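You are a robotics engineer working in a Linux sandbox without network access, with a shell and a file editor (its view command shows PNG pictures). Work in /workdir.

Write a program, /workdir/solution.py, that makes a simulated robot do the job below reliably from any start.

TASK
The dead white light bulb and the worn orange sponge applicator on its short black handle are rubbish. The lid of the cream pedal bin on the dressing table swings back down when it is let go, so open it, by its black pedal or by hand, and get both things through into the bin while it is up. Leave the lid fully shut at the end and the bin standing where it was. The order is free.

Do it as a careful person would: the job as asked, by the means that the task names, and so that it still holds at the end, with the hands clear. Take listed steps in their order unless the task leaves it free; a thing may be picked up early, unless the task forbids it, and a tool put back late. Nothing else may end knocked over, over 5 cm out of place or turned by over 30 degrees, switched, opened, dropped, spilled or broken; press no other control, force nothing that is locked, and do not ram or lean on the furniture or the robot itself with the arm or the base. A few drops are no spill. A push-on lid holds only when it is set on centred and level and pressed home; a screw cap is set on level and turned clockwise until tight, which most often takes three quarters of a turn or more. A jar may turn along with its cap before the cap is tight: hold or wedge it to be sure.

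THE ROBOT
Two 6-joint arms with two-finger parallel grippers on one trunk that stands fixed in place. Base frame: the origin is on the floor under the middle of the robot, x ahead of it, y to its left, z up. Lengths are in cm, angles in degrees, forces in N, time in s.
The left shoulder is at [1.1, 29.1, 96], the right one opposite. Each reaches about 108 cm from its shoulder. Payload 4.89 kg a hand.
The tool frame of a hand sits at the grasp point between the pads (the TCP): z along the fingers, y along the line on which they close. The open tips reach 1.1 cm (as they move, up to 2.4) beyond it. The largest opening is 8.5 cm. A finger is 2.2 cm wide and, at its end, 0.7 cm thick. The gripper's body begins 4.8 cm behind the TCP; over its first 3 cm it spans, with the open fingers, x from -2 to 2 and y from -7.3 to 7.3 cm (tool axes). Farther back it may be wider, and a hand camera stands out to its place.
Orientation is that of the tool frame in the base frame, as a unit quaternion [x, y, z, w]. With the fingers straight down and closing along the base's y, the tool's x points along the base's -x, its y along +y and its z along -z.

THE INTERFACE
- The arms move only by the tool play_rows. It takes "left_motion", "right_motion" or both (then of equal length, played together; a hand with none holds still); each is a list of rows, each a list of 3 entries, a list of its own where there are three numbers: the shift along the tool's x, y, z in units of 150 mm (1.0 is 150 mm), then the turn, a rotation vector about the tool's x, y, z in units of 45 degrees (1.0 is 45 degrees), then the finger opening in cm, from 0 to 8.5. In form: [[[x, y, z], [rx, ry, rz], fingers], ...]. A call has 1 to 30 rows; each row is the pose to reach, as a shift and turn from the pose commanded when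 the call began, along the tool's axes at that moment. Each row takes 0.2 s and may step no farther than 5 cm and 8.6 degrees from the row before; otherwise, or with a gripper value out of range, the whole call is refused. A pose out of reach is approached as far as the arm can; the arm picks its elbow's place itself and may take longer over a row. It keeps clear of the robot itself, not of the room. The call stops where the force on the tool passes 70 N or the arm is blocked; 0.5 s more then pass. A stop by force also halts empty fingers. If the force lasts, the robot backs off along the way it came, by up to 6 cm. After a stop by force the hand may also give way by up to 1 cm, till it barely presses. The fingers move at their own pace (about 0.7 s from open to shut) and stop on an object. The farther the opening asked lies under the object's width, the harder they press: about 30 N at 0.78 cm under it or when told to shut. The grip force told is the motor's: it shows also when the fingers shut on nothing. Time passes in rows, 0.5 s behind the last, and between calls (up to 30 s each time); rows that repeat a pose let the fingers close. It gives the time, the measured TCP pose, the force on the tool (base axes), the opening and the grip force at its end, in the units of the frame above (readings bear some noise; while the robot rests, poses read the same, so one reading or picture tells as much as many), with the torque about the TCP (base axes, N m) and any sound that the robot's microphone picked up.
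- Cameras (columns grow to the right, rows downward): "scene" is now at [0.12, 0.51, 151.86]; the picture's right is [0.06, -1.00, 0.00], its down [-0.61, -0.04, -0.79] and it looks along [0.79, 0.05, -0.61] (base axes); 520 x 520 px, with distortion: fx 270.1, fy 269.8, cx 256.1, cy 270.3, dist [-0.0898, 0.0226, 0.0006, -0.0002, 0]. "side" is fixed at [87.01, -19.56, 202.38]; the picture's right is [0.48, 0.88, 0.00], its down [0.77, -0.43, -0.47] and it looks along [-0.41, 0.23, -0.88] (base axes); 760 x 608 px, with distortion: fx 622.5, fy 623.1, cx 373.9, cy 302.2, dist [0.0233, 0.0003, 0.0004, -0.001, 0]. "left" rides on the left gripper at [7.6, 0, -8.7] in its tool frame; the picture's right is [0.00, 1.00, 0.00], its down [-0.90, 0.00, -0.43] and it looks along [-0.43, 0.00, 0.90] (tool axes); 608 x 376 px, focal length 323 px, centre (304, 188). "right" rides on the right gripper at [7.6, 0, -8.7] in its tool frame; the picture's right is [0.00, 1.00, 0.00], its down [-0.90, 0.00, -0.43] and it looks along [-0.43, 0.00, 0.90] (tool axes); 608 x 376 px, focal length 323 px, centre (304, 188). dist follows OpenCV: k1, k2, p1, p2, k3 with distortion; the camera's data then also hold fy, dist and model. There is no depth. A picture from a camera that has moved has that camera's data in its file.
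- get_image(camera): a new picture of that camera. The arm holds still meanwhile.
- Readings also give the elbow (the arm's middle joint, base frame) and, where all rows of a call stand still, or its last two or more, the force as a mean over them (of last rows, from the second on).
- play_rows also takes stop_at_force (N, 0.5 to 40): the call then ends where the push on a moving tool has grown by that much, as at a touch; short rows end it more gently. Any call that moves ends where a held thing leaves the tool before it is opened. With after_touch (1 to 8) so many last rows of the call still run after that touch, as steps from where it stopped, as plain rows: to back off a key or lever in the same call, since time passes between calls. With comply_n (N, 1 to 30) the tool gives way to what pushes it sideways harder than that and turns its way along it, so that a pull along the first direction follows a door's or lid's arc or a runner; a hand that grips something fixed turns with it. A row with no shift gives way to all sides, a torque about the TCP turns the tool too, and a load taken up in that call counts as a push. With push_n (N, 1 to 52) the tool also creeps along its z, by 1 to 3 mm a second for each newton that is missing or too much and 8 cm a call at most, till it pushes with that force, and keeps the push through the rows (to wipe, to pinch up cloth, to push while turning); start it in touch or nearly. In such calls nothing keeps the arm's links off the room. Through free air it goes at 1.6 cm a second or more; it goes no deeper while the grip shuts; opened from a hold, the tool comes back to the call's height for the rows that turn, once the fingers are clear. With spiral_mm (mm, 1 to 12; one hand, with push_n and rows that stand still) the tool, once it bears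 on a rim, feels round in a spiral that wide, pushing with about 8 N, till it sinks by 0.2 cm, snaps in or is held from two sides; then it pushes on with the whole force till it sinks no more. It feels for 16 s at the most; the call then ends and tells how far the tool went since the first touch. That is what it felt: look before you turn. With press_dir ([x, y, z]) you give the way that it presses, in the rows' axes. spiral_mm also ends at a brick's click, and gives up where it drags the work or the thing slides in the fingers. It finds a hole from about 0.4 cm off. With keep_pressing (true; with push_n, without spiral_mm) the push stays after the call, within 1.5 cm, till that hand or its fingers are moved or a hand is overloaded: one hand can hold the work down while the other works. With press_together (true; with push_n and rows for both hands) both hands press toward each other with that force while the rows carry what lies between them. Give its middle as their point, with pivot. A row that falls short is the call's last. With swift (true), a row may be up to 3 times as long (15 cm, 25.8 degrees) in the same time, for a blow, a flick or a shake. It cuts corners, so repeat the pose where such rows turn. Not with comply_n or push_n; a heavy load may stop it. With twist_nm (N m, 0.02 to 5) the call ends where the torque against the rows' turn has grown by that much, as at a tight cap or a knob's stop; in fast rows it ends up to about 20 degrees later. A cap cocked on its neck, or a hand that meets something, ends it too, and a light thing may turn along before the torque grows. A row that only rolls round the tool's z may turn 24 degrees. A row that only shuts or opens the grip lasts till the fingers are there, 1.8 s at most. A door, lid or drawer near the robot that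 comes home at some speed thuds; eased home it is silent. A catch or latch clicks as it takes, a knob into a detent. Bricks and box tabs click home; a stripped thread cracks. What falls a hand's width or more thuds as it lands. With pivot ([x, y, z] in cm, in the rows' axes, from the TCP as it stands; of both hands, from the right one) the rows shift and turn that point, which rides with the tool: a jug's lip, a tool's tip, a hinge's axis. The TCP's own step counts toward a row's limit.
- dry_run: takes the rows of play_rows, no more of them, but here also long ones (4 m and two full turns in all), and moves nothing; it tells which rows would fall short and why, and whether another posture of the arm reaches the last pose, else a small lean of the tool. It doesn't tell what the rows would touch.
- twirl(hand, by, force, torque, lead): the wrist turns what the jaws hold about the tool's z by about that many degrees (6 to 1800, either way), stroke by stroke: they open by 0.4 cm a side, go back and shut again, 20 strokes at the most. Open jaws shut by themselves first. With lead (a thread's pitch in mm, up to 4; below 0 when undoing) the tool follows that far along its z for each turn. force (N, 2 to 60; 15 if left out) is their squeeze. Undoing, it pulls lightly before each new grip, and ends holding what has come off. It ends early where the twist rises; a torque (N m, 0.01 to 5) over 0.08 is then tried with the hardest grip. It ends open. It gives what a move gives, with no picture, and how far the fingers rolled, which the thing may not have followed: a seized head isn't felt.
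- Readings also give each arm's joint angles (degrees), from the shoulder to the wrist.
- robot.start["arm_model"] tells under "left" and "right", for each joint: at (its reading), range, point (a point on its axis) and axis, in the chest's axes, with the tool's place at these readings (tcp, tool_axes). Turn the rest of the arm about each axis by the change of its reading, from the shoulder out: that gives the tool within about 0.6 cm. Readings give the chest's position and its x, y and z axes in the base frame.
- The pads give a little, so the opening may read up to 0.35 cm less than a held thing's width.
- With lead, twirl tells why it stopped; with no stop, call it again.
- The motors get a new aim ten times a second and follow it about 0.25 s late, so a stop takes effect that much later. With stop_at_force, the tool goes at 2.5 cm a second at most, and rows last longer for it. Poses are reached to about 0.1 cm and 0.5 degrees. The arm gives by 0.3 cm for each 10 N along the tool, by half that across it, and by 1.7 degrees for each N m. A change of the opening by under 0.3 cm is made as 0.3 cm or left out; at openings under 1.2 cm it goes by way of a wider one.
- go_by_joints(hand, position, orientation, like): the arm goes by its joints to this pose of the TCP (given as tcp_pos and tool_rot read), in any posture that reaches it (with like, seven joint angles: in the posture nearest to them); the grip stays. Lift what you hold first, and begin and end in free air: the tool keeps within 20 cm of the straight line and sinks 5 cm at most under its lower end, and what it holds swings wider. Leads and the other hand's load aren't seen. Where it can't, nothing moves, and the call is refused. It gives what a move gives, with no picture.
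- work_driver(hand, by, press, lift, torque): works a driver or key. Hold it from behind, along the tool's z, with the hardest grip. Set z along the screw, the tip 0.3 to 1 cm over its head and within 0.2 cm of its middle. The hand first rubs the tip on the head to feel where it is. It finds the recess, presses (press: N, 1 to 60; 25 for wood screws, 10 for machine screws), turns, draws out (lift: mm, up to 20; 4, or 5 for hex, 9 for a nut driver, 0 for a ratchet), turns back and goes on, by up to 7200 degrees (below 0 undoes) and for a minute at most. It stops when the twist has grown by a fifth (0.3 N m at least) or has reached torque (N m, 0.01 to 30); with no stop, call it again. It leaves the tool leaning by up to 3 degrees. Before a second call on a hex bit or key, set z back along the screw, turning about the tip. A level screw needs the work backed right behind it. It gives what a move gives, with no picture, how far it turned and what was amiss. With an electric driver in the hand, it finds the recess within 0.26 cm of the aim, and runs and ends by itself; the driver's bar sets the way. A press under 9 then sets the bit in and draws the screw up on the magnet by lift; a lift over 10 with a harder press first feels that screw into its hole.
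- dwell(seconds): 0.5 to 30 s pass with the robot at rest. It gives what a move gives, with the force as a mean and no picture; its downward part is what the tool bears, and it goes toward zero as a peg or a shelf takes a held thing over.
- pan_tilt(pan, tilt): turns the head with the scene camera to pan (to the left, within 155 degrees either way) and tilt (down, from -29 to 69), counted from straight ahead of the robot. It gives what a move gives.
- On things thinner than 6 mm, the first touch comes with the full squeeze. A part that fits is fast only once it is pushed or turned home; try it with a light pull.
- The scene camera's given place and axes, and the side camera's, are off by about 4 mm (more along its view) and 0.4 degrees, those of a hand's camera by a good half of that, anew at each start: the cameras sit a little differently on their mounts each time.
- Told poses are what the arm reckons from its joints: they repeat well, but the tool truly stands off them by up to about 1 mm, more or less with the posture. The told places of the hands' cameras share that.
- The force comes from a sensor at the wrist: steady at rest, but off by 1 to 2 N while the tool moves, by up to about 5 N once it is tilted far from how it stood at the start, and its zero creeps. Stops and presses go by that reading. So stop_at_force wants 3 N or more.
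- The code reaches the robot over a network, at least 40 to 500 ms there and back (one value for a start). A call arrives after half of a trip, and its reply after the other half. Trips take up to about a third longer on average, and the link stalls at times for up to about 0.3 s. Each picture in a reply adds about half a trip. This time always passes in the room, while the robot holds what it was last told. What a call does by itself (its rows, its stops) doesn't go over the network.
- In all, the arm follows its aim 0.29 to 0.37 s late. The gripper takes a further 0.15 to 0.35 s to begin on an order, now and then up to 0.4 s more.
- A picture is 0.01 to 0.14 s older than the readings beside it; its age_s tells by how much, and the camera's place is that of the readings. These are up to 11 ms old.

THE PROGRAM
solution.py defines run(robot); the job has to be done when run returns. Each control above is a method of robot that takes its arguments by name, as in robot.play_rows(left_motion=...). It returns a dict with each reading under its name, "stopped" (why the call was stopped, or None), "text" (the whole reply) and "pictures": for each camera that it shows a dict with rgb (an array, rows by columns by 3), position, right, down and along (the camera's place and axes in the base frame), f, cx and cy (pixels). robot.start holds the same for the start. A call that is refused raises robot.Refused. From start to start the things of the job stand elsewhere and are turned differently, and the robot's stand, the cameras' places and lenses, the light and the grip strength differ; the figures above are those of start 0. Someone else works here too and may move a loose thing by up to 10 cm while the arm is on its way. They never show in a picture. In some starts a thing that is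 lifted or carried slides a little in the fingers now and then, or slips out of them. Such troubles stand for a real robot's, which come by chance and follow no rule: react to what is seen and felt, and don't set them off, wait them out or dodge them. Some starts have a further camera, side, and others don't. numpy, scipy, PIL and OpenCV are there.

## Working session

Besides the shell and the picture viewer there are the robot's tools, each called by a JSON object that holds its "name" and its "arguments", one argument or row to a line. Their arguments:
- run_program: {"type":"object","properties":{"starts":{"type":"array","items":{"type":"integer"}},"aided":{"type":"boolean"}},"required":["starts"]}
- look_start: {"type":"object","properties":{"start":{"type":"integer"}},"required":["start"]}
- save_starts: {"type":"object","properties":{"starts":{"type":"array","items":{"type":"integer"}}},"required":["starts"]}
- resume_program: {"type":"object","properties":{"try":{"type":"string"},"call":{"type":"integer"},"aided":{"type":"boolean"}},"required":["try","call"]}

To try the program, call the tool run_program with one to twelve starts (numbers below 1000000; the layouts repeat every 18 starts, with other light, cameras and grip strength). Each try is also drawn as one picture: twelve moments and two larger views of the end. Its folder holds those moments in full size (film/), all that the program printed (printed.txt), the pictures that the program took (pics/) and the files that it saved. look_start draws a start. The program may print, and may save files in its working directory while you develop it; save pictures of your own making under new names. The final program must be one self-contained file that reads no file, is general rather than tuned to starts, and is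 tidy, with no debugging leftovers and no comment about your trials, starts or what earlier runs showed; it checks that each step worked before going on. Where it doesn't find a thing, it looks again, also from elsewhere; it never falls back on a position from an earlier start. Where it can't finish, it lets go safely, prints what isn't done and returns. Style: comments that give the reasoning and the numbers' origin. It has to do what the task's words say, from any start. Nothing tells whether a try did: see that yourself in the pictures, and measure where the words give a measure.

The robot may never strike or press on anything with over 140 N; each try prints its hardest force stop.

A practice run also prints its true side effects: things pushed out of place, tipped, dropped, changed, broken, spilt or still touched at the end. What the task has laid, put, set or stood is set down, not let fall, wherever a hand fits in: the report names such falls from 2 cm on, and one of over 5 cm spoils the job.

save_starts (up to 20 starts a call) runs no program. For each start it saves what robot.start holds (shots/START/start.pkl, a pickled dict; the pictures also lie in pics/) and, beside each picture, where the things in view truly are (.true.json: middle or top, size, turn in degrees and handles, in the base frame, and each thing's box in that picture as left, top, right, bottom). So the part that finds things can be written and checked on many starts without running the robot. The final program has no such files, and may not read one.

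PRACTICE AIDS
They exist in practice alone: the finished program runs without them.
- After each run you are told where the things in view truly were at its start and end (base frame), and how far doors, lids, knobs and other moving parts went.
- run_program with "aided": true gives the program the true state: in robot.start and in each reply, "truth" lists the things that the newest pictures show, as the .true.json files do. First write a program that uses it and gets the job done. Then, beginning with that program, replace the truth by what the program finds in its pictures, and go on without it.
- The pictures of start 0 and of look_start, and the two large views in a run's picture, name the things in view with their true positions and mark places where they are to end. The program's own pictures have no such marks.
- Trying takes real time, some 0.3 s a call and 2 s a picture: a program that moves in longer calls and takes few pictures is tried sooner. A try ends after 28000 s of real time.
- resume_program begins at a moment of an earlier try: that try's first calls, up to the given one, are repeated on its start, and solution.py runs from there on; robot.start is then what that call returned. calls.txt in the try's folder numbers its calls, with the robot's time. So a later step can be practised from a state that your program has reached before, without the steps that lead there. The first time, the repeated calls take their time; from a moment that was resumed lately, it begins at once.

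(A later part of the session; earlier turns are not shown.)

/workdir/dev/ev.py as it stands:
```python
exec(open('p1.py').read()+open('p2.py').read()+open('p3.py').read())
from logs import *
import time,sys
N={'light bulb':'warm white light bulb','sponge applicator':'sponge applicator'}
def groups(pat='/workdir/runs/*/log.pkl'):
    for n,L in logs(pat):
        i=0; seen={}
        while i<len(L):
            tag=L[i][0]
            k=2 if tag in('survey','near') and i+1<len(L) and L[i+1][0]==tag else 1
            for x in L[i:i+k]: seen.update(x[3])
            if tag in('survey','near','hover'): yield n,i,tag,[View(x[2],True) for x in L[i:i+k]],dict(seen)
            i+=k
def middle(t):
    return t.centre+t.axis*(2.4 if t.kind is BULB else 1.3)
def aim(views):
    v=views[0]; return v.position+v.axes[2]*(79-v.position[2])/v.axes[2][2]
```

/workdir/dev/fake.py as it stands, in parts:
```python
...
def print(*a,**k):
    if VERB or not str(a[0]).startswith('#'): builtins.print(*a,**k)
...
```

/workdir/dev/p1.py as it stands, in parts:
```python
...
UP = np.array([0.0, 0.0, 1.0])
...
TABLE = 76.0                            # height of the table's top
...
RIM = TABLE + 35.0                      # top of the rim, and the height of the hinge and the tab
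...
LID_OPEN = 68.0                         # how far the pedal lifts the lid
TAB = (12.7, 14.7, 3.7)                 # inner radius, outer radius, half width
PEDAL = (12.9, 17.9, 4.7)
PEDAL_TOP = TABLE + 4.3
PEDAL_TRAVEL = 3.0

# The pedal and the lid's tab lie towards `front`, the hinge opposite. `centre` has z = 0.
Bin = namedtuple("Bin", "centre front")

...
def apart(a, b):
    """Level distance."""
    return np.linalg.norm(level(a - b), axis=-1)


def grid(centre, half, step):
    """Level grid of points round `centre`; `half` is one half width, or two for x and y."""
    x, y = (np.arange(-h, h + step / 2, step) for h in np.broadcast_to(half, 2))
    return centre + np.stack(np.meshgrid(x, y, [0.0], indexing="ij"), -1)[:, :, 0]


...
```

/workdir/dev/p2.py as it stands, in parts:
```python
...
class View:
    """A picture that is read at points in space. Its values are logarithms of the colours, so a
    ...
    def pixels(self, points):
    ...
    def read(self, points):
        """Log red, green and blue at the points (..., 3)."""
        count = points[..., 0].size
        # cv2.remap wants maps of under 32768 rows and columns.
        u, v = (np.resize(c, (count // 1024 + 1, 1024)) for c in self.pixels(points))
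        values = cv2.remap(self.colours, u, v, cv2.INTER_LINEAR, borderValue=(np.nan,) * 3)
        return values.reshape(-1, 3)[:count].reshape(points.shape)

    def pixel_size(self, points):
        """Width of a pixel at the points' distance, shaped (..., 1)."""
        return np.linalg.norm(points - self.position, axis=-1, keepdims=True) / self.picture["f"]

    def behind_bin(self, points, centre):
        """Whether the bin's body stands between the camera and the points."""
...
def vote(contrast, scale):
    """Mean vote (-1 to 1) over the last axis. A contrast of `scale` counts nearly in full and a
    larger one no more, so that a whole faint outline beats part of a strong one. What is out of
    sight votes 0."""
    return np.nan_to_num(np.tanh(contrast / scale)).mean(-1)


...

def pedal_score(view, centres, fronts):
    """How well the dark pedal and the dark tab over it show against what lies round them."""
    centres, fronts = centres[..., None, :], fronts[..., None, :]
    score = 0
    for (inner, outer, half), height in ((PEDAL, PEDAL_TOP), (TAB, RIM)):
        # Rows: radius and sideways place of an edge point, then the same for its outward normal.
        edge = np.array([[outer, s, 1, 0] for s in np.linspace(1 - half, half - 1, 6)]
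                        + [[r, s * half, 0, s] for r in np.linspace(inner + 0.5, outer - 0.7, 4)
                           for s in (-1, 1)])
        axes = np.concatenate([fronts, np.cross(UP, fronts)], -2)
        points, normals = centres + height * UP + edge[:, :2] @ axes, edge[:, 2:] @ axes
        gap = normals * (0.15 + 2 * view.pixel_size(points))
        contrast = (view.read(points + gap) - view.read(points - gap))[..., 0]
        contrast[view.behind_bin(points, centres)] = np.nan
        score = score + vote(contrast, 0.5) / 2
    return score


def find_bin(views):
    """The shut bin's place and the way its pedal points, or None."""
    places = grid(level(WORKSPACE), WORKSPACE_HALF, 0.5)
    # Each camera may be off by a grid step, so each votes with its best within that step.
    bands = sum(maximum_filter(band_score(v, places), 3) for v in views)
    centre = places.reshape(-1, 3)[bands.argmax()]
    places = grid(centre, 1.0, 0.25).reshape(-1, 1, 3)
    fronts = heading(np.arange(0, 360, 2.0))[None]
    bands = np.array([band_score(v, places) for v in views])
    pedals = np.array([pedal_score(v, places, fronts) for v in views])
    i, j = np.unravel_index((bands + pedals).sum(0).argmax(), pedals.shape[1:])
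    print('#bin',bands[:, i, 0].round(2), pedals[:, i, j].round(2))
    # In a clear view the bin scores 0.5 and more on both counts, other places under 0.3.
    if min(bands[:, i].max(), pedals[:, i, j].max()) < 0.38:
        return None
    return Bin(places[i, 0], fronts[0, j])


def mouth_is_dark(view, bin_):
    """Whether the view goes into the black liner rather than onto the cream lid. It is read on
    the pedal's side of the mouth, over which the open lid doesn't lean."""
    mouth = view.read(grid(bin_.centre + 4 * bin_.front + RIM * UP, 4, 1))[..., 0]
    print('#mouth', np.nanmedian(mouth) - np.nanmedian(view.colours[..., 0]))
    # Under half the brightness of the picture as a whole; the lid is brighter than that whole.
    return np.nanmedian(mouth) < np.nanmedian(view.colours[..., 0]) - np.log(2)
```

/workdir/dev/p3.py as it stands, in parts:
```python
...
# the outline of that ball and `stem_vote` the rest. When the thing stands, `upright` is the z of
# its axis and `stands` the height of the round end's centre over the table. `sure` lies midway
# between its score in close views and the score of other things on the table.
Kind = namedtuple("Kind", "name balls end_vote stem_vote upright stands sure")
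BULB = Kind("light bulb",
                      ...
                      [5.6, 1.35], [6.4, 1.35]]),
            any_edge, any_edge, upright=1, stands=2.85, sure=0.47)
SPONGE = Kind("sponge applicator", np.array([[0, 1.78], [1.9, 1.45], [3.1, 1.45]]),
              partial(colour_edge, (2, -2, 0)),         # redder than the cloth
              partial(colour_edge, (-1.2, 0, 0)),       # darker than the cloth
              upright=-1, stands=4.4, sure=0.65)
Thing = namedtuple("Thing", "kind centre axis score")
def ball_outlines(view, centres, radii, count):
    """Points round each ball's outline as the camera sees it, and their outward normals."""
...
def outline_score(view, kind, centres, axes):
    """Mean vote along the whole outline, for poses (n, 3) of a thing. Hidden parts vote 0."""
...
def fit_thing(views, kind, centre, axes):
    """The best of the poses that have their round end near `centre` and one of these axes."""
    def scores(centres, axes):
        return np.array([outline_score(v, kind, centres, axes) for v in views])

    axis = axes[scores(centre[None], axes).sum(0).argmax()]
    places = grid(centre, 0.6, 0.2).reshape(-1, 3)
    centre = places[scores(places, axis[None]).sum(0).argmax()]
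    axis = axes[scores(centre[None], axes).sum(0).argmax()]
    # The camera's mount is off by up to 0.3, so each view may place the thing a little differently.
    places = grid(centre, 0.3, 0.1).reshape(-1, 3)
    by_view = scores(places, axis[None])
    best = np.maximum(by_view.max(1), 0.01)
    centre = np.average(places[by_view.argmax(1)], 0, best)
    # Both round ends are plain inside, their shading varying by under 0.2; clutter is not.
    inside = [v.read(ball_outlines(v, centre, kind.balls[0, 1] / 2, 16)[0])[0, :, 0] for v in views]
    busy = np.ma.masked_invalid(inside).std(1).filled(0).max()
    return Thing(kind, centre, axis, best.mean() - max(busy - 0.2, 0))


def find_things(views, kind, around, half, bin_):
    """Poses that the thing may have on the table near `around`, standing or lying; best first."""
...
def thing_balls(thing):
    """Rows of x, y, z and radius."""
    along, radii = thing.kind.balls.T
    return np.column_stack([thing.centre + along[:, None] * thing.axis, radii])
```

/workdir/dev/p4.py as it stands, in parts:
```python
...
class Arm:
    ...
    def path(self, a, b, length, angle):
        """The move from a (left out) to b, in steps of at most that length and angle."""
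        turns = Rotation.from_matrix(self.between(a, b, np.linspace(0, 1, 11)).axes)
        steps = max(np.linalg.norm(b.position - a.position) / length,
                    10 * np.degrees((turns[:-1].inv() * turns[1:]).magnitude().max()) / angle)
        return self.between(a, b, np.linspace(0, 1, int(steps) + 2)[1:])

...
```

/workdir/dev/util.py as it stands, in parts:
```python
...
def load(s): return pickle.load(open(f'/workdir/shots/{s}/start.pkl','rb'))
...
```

```bash
cd /workdir/runs; head -c 3000 009_start61/printed.txt; ls 009_start61 009_start61/pics | head -60; cat 009_start59/calls.txt | cut -c1-220
```

```text
#bin [0.65 0.65 0.44] [0.69 0.34 0.87]
#bin [0.8] [0.65]
#pedal 3.049999999999997 11.799999999999999
#mouth -0.96811175
#cand light bulb [([53.4, -46.5, 78.8], 1, 0.65), ([71.7, -50.2, 78.9], 0, 0.44), ([74.6, -52.6, 78.9], 0, 0.32)]
#cand light bulb [([53.5, -46.5, 78.8], 1, 0.68), ([42.2, -52.9, 78.9], 0, 0.17), ([62.5, -47.5, 78.9], 0, 0.17)]
#cand sponge applicator [([66.9, -52.3, 77.8], 0, 0.2), ([67.4, -47.4, 77.8], 0, 0.17), ([49.0, -47.8, 77.8], 0, 0.11)]
#hover [ 53.5 -46.7  78.8] 0.78
#grip 2.67 36.8
#carry [ 53.56 -46.64  99.25] 2.67 None
#release [  0.   2. 103.] [ 0.25 -0.07 -0.97]
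#carry [ 54.61 -17.51 124.05] 2.67 None
#carry [ 58.63   1.41 124.09] 2.67 None
#pedal 3.049999999999997 11.7
#carry [ 61.44   0.63 113.59] 2.67 None
#carry [ 6.4180e+01 -7.0000e-02  1.0299e+02] 2.67 None
#open heard: thud
#cand sponge applicator [([43.1, -26.5, 80.4], -1, 0.88), ([72.4, -49.3, 77.8], 0, 0.28), ([72.8, -64.9, 77.8], 0, 0.2)]
#cand sponge applicator [([42.9, -26.4, 80.4], -1, 0.89), ([33.4, -23.5, 77.8], 0, 0.38), ([33.3, -19.4, 77.8], 0, 0.35)]
#hover [ 43.  -26.5  80.4] 0.86
#grip 0.0 26.5
#cand sponge applicator [([46.1, -35.9, 80.4], -1, 0.83), ([72.3, -49.2, 77.8], 0, 0.26), ([36.8, -31.4, 77.8], 0, 0.22)]
#cand sponge applicator [([46.2, -36.0, 80.4], -1, 0.91), ([48.1, -35.3, 77.8], 0, 0.42), ([37.4, -45.0, 77.8], 0, 0.22)]
#hover [ 46.2 -36.   80.4] 0.87
#grip 3.53 37.1
#carry [ 46.2  -35.89  92.76] 3.53 None
#release [  2.   2. 101.] [ 0.25 -0.07 -0.97]
#carry [ 48.36 -31.23  99.07] 0.0 stopped in row 4 (right hand): the held thing left the tool; the commanded pose is now the measured one
The sponge applicator slipped out of the fingers.
#cand sponge applicator [([53.8, -32.0, 77.8], 0, 0.8), ([36.8, -32.3, 80.4], -1, 0.16), ([70.3, -64.2, 80.4], -1, 0.13)]
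#cand sponge applicator [([53.7, -32.2, 77.8], 0, 0.55), ([50.9, -35.5, 77.8], 0, 0.34), ([48.7, -32.8, 77.8], 0, 0.23)]
#cand sponge applicator [([53.6, -32.1, 77.8], 0, 0.61), ([33.6, -17.1, 77.8], 0, 0.4), ([33.9, 3.2, 77.8], 0, 0.39)]
#cand sponge applicator [([53.7, -32.3, 77.8], 0, 0.54), ([50.7, -35.6, 77.8], 0, 0.3), ([48.7, -32.6, 77.8], 0, 0.23)]
#cand sponge applicator [([53.8, -32.0, 77.8], 0, 0.36), ([84.4, -26.0, 77.8], 0, 0.29), ([83.1, -22.1, 80.4], -1, 0.07)]
#cand sponge applicator [([53.8, -32.0, 77.8], 0, 0.91), ([74.3, -52.5, 77.8], 0, 0.33), ([84.7, -25.8, 77.8], 0, 0.28)]
#cand sponge applicator [([53.6, -32.1, 77.8], 0, 0.52), ([50.7, -35.5, 77.8], 0, 0.32), ([48.6, -32.8, 77.8], 0, 0.27)]
#cand sponge applicator [([42.2, 17.9, 77.8], 0, 0.22), ([38.8, 6.6, 77.8], 0, 0.22), ([46.7, 16.2, 77.8], 0, 0.18)]
#cand sponge applicator [([53.8, -32.0, 77.8], 0, 0.82), ([69.9, -50.2, 80.4], -1, 0.25), ([36.7, -31.3, 77.8], 0, 0.22)]
#cand sponge applicator [([53.7, -32.1, 77.8], 0, 0.55), ([50.9, -35.5, 77.8], 0, 0.33), ([64.3, -17.6, 77.8], 0, 0.1)]
#cand sponge applicator [([53.5, -31.9, 77.8], 0, 0.63), ([33.7, -16.9, 77.8], 0, 0.41), ([33.9, 3.2, 77.8], 0, 0.4009_start61:
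calls.txt
film
film.png
pics
printed.txt
solution.py

009_start61/pics:
000_left.json
000_left.png
000_right.json
000_right.png
000_scene.json
000_scene.png
000_side.json
000_side.png
005_left.json
005_left.png
015_scene.json
015_scene.png
017_right.json
017_right.png
019_right.json
019_right.png
022_right.json
022_right.png
024_right.json
024_right.png
028_right.json
028_right.png
048_right.json
048_right.png
050_right.json
050_right.png
053_right.json
053_right.png
055_right.json
055_right.png
059_right.json
059_right.png
069_right.json
069_right.png
072_right.json
072_right.png
074_right.json
074_right.png
076_right.json
076_right.png
080_right.json
080_right.png
091_right.json
091_right.png
094_right.json
094_right.png
096_right.json
096_right.png
098_right.json
098_right.png
101_right.json
1 3.6 s play_rows
2 5.7 s play_rows
3 6.6 s play_rows
4 6.7 s get_image
5 9.0 s play_rows
6 11.7 s play_rows
7 13.8 s play_rows
8 16.5 s play_rows
9 19.8 s play_rows
10 21.0 s play_rows
11 22.1 s play_rows
12 22.2 s get_image
13 23.8 s play_rows
14 23.9 s get_image
15 26.2 s play_rows
16 26.3 s get_image
17 30.5 s play_rows
18 30.6 s get_image
19 32.6 s play_rows
20 32.7 s get_image
21 35.5 s play_rows
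22 37.1 s play_rows
23 37.2 s get_image
24 38.2 s play_rows
25 41.0 s play_rows
26 42.5 s play_rows
27 44.6 s play_rows
28 48.7 s play_rows
29 50.4 s play_rows
30 54.4 s play_rows
31 58.3 s play_rows
32 59.8 s play_rows
33 61.6 s play_rows
34 63.7 s play_rows
35 66.7 s play_rows
36 68.4 s play_rows
37 68.5 s get_image
38 70.7 s play_rows
39 70.8 s get_image
40 74.0 s play_rows
41 74.1 s get_image
42 76.1 s play_rows
43 76.2 s get_image
44 77.9 s play_rows
45 79.5 s play_rows
46 79.6 s get_image
47 80.6 s play_rows
48 84.9 s play_rows
49 86.7 s play_rows
50 89.0 s play_rows
51 90.4 s play_rows
52 90.4 s get_image
53 92.8 s play_rows
54 92.9 s get_image
55 95.8 s play_rows
56 95.9 s get_image
57 97.9 s play_rows
58 98.0 s get_image
59 100.0 s play_rows
60 101.5 s play_rows
61 101.6 s get_image
62 102.6 s play_rows
63 107.9 s play_rows
64 109.6 s play_rows
65 111.8 s play_rows
66 116.7 s play_rows
67 118.2 s play_rows
68 123.0 s play_rows
69 127.4 s play_rows
70 128.9 s play_rows
71 130.4 s play_rows
72 132.8 s play_rows
73 137.0 s play_rows
74 141.4 s play_rows
75 145.1 s play_rows
76 148.8 s play_rows
77 152.6 s play_rows
78 156.3 s play_rows
79 158.3 s play_rows
80 161.0 s play_rows
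81 163.0 s play_rows
82 163.2 s get_image
83 165.6 s play_rows
```

View /workdir/runs/009_start59/film.png

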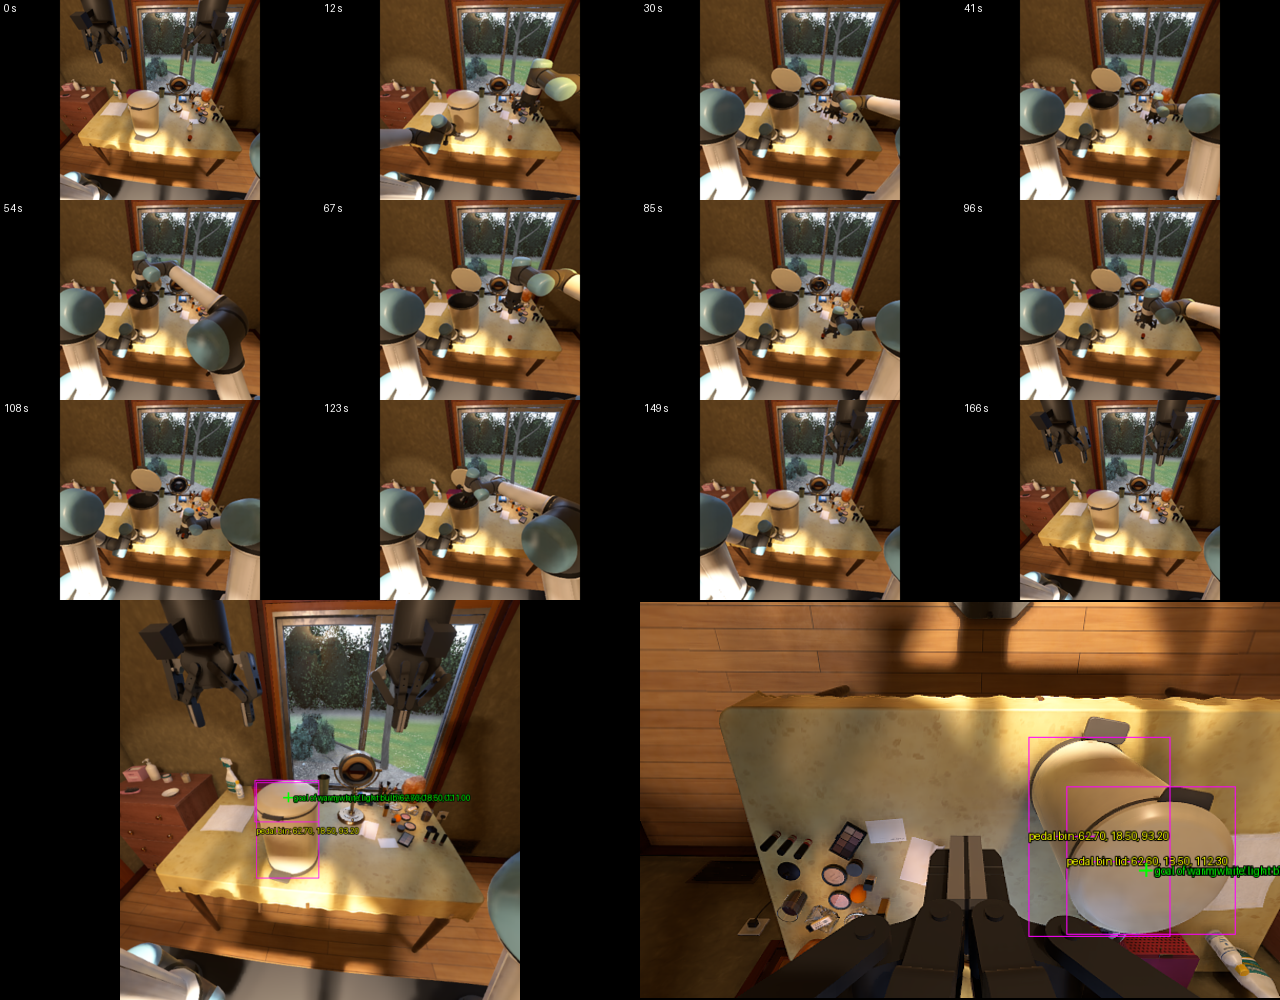

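```bash
cd /workdir/runs/009_start61/pics; python3 -c "
from PIL import Image
ims=[Image.open(f'{n}_right.png') for n in ('091','094','096','098')]
W,H=ims[0].size
s=Image.new('RGB',(2*W,2*H))
for i,im in enumerate(ims): s.paste(im,((i%2)*W,(i//2)*H))
s.save('/workdir/dev/m.png')"; cat 096_right.json; cat /workdir/dev/logs.py /workdir/dev/te.py
```

```text
{"position": [38.87, -25.91, 105.38], "right": [0.3704, 0.9289, -0.001], "down": [0.8028, -0.3196, 0.5032], "along": [0.4672, -0.1872, -0.8641], "f": 323.2, "cx": 304.0, "cy": 188.0, "age_s": 0.024}import pickle,glob,cv2,numpy as np
def logs(pat='/workdir/runs/*/log.pkl'):
    for f in sorted(glob.glob(pat)):
        L=pickle.load(open(f,'rb'))
        for i,(tag,cam,p,T) in enumerate(L):
            p=dict(p); p['rgb']=cv2.imdecode(p['rgb'],1); L[i]=(tag,cam,p,T)
        yield f.split('/')[-2],L
def sheet(items,cols,sc,out='/tmp/z.png'):
    w,h=int(608*sc),int(376*sc); M=np.zeros((h*((len(items)+cols-1)//cols),w*cols,3),np.uint8)
    for i,(name,im) in enumerate(items):
        k=min(w/im.shape[1],h/im.shape[0]); im=cv2.resize(np.ascontiguousarray(im),None,fx=k,fy=k,interpolation=cv2.INTER_AREA if k<1 else cv2.INTER_CUBIC)[:h,:w]
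        cv2.putText(im,name,(3,12),0,0.4,(0,255,0)); M[(i//cols)*h:(i//cols)*h+im.shape[0],(i%cols)*w:(i%cols)*w+im.shape[1]]=im
    cv2.imwrite(out,M[...,::-1])
exec(open('ev.py').read())
G=list(groups(sys.argv[2] if len(sys.argv)>2 else '/workdir/runs/*/log.pkl')); k={'b':BULB,'s':SPONGE}[sys.argv[1]]
def run(tag):
    gs=[];bs=[]; t0=time.time()
    for n,i,tg,views,T in G:
        if tg!=tag: continue
        B=Bin(level(np.array(T['pedal bin']['centre'])),None)
        C=find_things(views,k,aim(views),(28,40) if tag=='survey' else 22,B); tr=T[N[k.name]]; q=np.array(tr['centre'][:2])
        good=[c for c in C if np.linalg.norm(middle(c)[:2]-q)<5]; bad=[c for c in C if np.linalg.norm(middle(c)[:2]-q)>=5]
        if q[1]<0 and (tag=='survey' or np.linalg.norm(aim(views)[:2]-q)<(4 if tag=='near' else 7)): gs.append((good[0].score if good else -9,n,i,tr['tilt'],(middle(good[0])[:2]-q).round(1) if good else np.zeros(2)))
        if bad: bs.append((bad[0].score,n,i,bad[0].centre[:2].round()))
    print(k.name,tag,'median',np.median([g[0] for g in gs]).round(2),'errs',np.sort([np.linalg.norm(g[4]) for g in gs])[-4:].round(1),round(time.time()-t0))
    for g in sorted(gs,key=lambda b:b[0])[:4]: print('   good',np.round(g[0],2),*g[1:])
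    for g in sorted(bs,key=lambda b:b[0])[::-1][:3]: print('   bad',np.round(g[0],2),*g[1:])
run('survey'); run('near'); run('hover')
```

View /workdir/dev/m.png

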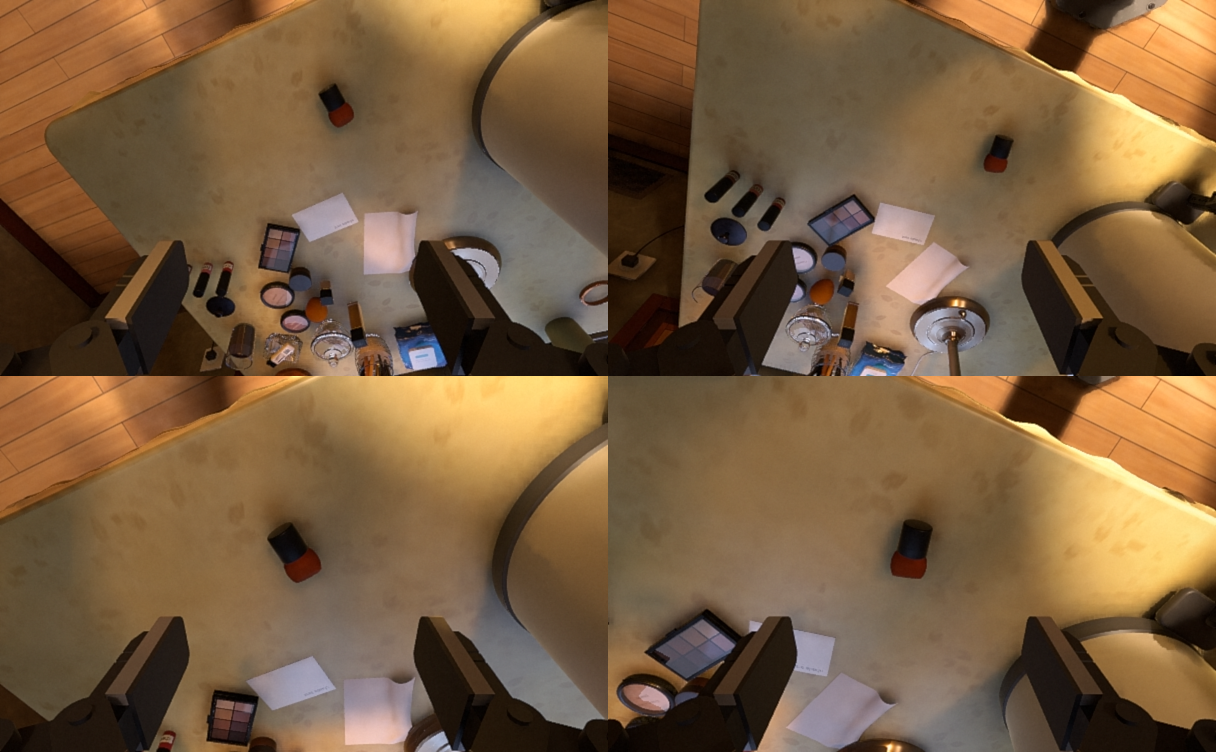

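```bash
cd /workdir/dev; cat ev.py; cat > rp.py <<'E'
import json,glob,sys
exec(''.join(open(f'/workdir/dev/p{i}.py').read() for i in (1,2,3,4,5)))
from PIL import Image
def pic(run,name):
    f=f'/workdir/runs/{run}/pics/{name}'
    p=json.load(open(f+'.json')); p['rgb']=np.array(Image.open(f+'.png').convert('RGB')); return p
def view(run,name): return View(pic(run,name),'scene' not in name)
def draw(v,thing,half=50,k=5):
    im=v.picture['rgb']; u,w=v.pixels(thing.centre); u,w=int(u),int(w)
    im=np.pad(im,((half,half),(half,half),(0,0)))[w:w+2*half,u:u+2*half]
    im=cv2.resize((np.sqrt(im/255)*255).astype(np.uint8),None,fx=k,fy=k,interpolation=cv2.INTER_CUBIC)
    b=thing_balls(thing); pts,_=ball_outlines(v,b[:,:3],b[:,3],36)
    for x,y in zip(*[c.ravel() for c in v.pixels(pts)]): cv2.circle(im,(int((x-u+half+.5)*k),int((y-w+half+.5)*k)),1,(0,255,0),-1)
    return im
E
cat > t1.py <<'E'
exec(open('rp.py').read())
B=Bin(np.array([63.6,-1.9,0]),None)
V=[view('009_start61',n) for n in('096_right','098_right')]
t=find_things(V,SPONGE,np.array([53.8,-32,77.8]),14,B)[0]; print(t[1:])
for v in V:
    print(outline_score(v,SPONGE,t.centre[None],t.axis[None]), v.read(ball_outlines(v,t.centre,0.89,16)[0])[0,:,0].round(2))
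Image.fromarray(np.hstack([draw(v,t) for v in V])).save('m.png')
E
OMP_NUM_THREADS=1 python3 t1.py
```

```text
exec(open('p1.py').read()+open('p2.py').read()+open('p3.py').read())
from logs import *
import time,sys
N={'light bulb':'warm white light bulb','sponge applicator':'sponge applicator'}
def groups(pat='/workdir/runs/*/log.pkl'):
    for n,L in logs(pat):
        i=0; seen={}
        while i<len(L):
            tag=L[i][0]
            k=2 if tag in('survey','near') and i+1<len(L) and L[i+1][0]==tag else 1
            for x in L[i:i+k]: seen.update(x[3])
            if tag in('survey','near','hover'): yield n,i,tag,[View(x[2],True) for x in L[i:i+k]],dict(seen)
            i+=k
def middle(t):
    return t.centre+t.axis*(2.4 if t.kind is BULB else 1.3)
def aim(views):
    v=views[0]; return v.position+v.axes[2]*(79-v.position[2])/v.axes[2][2]
(array([ 53.7 , -32.1 ,  77.78]), array([-0.97921196, -0.17266149, -0.10645161]), np.float64(0.5569879532321842))
[0.84091069] [4.35 3.63 3.29 3.15 3.41 4.34 4.43 4.47 4.47 4.49 4.48 4.48 4.5  4.46
 4.46 4.44]
[0.82531616] [4.33 4.29 3.93 3.32 3.47 3.41 3.3  3.91 4.53 4.53 4.48 4.45 4.45 4.43
 4.41 4.38]
```

View /workdir/dev/m.png

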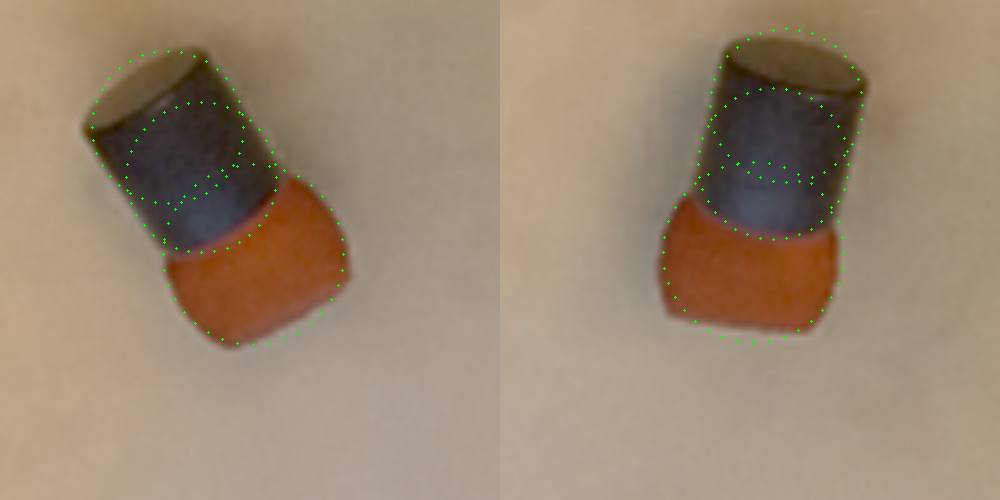

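```bash
cd /workdir/dev; python3 - <<'E'
s=open('p3.py').read()
s=s.replace('''# its axis and `stands` the height of the round end's centre over the table. `sure` lies midway
# between its score in close views and the score of other things on the table.
Kind = namedtuple("Kind", "name balls end_vote stem_vote upright stands sure")''','''# its axis and `stands` the height of the round end's centre over the table. `shading` is the most
# that the brightness varies across the round end; the sponge's handle may hide part of its head,
# so it has no such limit. `sure` lies midway between the thing's score in close views and the
# score of other things on the table.
Kind = namedtuple("Kind", "name balls end_vote stem_vote upright stands shading sure")''')
s=s.replace("upright=1, stands=2.85, sure=0.47)","upright=1, stands=2.85, shading=0.2, sure=0.47)")
s=s.replace("upright=-1, stands=4.4, sure=0.65)","upright=-1, stands=4.4, shading=np.inf, sure=0.65)")
s=s.replace("    # Both round ends are plain inside, their shading varying by under 0.2; clutter is not.\n","    # Clutter has edges in all directions, but isn't plain inside.\n")
s=s.replace("max(busy - 0.2, 0)","max(busy - kind.shading, 0)")
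open('p3.py','w').write(s)
E
export OMP_NUM_THREADS=1; (python3 te.py s > /tmp/s.txt &  python3 te.py b > /tmp/b.txt; wait); cat /tmp/s.txt /tmp/b.txt
```

```text
sponge applicator survey median 0.89 errs [0.6 0.6 0.6 0.6] 24
   good 0.57 007_start13 8 0 [-0.5 -0.2]
   good 0.67 007_start8 0 0 [-0.6 -0.2]
   good 0.69 006_start1 2 0 [-0.5 -0.1]
   good 0.7 007_start13 0 0 [-0.4 -0.3]
   bad 0.44 006_start3 2 [ 83. -66.]
   bad 0.4 007_start7 8 [ 84. -26.]
   bad 0.4 006_start3 8 [ 83. -66.]
sponge applicator near median 0.89 errs [0.4 0.4 0.4 0.5] 26
   good 0.85 007_start12 15 86 [0.5 0. ]
   good 0.88 007_start7 13 0 [-0.3 -0.2]
   good 0.88 007_start12 5 0 [0.2 0.2]
   good 0.89 007_start13 13 0 [-0.2 -0.1]
   bad 0.39 006_start5 10 [ 40. -15.]
   bad 0.38 006_start9 10 [ 87. -50.]
   bad 0.37 007_start7 13 [ 33. -24.]
sponge applicator hover median 0.86 errs [0.4 0.4 0.5 0.5] 13
   good 0.81 007_start7 15 0 [-0.3 -0.1]
   good 0.82 007_start12 17 86 [0.2 0.5]
   good 0.83 007_start14 15 0 [-0.2  0.4]
   good 0.84 007_start12 7 0 [0.3 0.2]
   bad 0.4 006_start9 12 [ 76. -47.]
   bad 0.38 006_start2 12 [ 36. -26.]
   bad 0.36 006_start10 6 [45. -1.]
light bulb survey median 0.65 errs [0.5 0.6 0.6 0.7] 50
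   good 0.51 006_start10 7 0 [-0.2 -0. ]
   good 0.52 007_start14 0 0 [-0.2  0.2]
   good 0.53 007_start4 8 104 [0.5 0.3]
   good 0.54 006_start5 2 0 [-0.5 -0.1]
   bad 0.4 007_start4 0 [ 76. -40.]
   bad 0.38 006_start3 2 [ 71. -45.]
   bad 0.37 006_start9 8 [46. -2.]
light bulb near median 0.71 errs [0.4 0.5 0.6 0.6] 58
   good 0.57 007_start4 10 104 [0.5 0.2]
   good 0.59 007_start13 10 104 [ 0.3 -0.1]
   good 0.64 007_start6 2 0 [-0.  0.]
   good 0.65 007_start12 12 104 [0.5 0.4]
   bad 0.35 007_start8 10 [ 81. -44.]
   bad 0.35 007_start4 5 [ 76. -40.]
   bad 0.32 007_start8 2 [ 52. -13.]
light bulb hover median 0.74 errs [0.5 0.5 0.6 1. ] 28
   good 0.33 007_start4 4 67 [ 0.4 -0.4]
   good 0.58 007_start6 15 104 [ 0.2 -0.2]
   good 0.58 007_start12 14 104 [0.5 0.2]
   good 0.63 007_start12 17 104 [0.4 0.9]
   bad 0.48 007_start4 12 [ 75. -41.]
   bad 0.45 007_start7 4 [ 70. -51.]
   bad 0.43 007_start14 15 [ 76. -45.]
```

```bash
cd /workdir/dev; python3 - <<'E'
s=open('p2.py').read()
a=s.index('def pedal_score'); b=s.index('def find_bin')
s=s[:a]+'''def plate_score(view, plate, centres, fronts):
    """How well the dark pedal, or the dark tab over it, shows against what lies round it."""
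    inner, outer, half, height = plate
    centres, fronts = centres[..., None, :], fronts[..., None, :]
    # Rows: radius and sideways place of an edge point, then the same for its outward normal.
    edge = np.array([[outer, s, 1, 0] for s in np.linspace(1 - half, half - 1, 6)]
                    + [[r, s * half, 0, s] for r in np.linspace(inner + 0.5, outer - 0.7, 4)
                       for s in (-1, 1)])
    axes = np.concatenate([fronts, np.cross(UP, fronts)], -2)
    points, normals = centres + height * UP + edge[:, :2] @ axes, edge[:, 2:] @ axes
    gap = normals * (0.15 + 2 * view.pixel_size(points))
    contrast = (view.read(points + gap) - view.read(points - gap))[..., 0]
    contrast[view.behind_bin(points, centres)] = np.nan
    return vote(contrast, 0.5)


'''+s[b:]
s=s.replace("    pedals = np.array([pedal_score(v, places, fronts) for v in views])\n","    pedals = np.mean([[plate_score(v, plate, places, fronts) for v in views]\n                      for plate in (PEDAL, TAB)], 0)\n")
s=s.replace("    print('#bin',bands[:, i, 0].round(2), pedals[:, i, j].round(2))\n","    dbg('bin',bands[:, i, 0].round(2), pedals[:, i, j].round(2))\n")
a=s.index('def mouth_is_dark')
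s=s[:a]+'''def mouth_brightness(view, bin_):
    """Log brightness of the cream lid or, with that up, of the black liner, against that of the
    whole picture. It is read on the pedal's side, over which the open lid doesn't lean."""
    mouth = view.read(grid(bin_.centre + 4 * bin_.front + RIM * UP, 4, 1))[..., 0]
    return np.nanmedian(mouth) - np.nanmedian(view.colours[..., 0])


'''
open('p2.py','w').write(s)
s=open('p1.py').read()
s=s.replace('''TAB = (12.7, 14.7, 3.7)                 # inner radius, outer radius, half width
PEDAL = (12.9, 17.9, 4.7)
PEDAL_TOP = TABLE + 4.3
PEDAL_TRAVEL = 3.0
''','''PEDAL_TOP = TABLE + 4.3
PEDAL_TRAVEL = 3.0
PEDAL = (12.9, 17.9, 4.7, PEDAL_TOP)    # inner radius, outer radius, half width, height
TAB = (12.7, 14.7, 3.7, RIM)
''')
open('p1.py','w').write(s)
E
sed -i '1a dbg=lambda *a: None' rp.py ev.py; head -3 ev.py
cat > t2.py <<'E'
exec(open('rp.py').read())
import os
for d in sorted(glob.glob('/workdir/runs/00[89]_*')):
    run=os.path.basename(d); names=sorted(os.path.basename(f)[:-4] for f in glob.glob(d+'/pics/*.png'))
    L=[n for n in names if 'left' in n][1:]; S=[n for n in names if 'scene' in n]
    v0,v1=view(run,L[0]),view(run,L[-1]); B=find_bin([v0]); B1=find_bin([v1])
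    tab=lambda v,dz: float(plate_score(v,TAB[:3]+(RIM+dz,),B.centre,B.front))
    print(run,'tab',[round(x,2) for x in (tab(v0,0),tab(v1,0),tab(v1,-.5),tab(v1,-1),tab(v1,-2),tab(v1,-4))],'moved',apart(B.centre,B1.centre).round(2),'mouth',[round(float(mouth_brightness(view(run,n),B)),2) for n in S])
E
OMP_NUM_THREADS=1 python3 t2.py
```

```text
exec(open('p1.py').read()+open('p2.py').read()+open('p3.py').read())
dbg=lambda *a: None
from logs import *
008_start54 tab [0.58, 0.55, 0.31, 0.07, 0.02, -0.04] moved 0.25 mouth [0.7, -1.07]
008_start55 tab [0.43, 0.39, 0.35, 0.09, 0.03, -0.03] moved 0.25 mouth [0.66, -1.06]
008_start56 tab [0.48, 0.52, 0.37, 0.15, -0.02, -0.01] moved 0.0 mouth [0.63, -1.48]
009_start57 tab [0.68, 0.65, 0.22, 0.03, -0.06, -0.04] moved 0.25 mouth [0.69, -1.12]
009_start58 tab [0.58, 0.53, 0.46, 0.08, -0.01, -0.01] moved 0.0 mouth [0.66, -1.03]
009_start59 tab [0.64, 0.6, 0.31, 0.12, 0.06, 0.11] moved 0.35 mouth [0.65, -1.12]
009_start60 tab [0.55, 0.54, 0.5, 0.1, -0.01, -0.02] moved 0.0 mouth [0.64, -1.08]
009_start61 tab [0.51, 0.51, 0.4, 0.08, 0.01, 0.05] moved 0.0 mouth [0.68, -0.97]
009_start62 tab [0.51, 0.52, 0.38, 0.17, -0.03, -0.01] moved 0.0 mouth [0.64, -1.1]
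009_start63 tab [0.55, 0.56, 0.28, 0.09, 0.03, -0.02] moved 0.25 mouth [0.68, -1.08]
009_start64 tab [0.33, 0.3, 0.15, 0.05, 0.02, 0.02] moved 0.0 mouth [0.62, -1.11]
```

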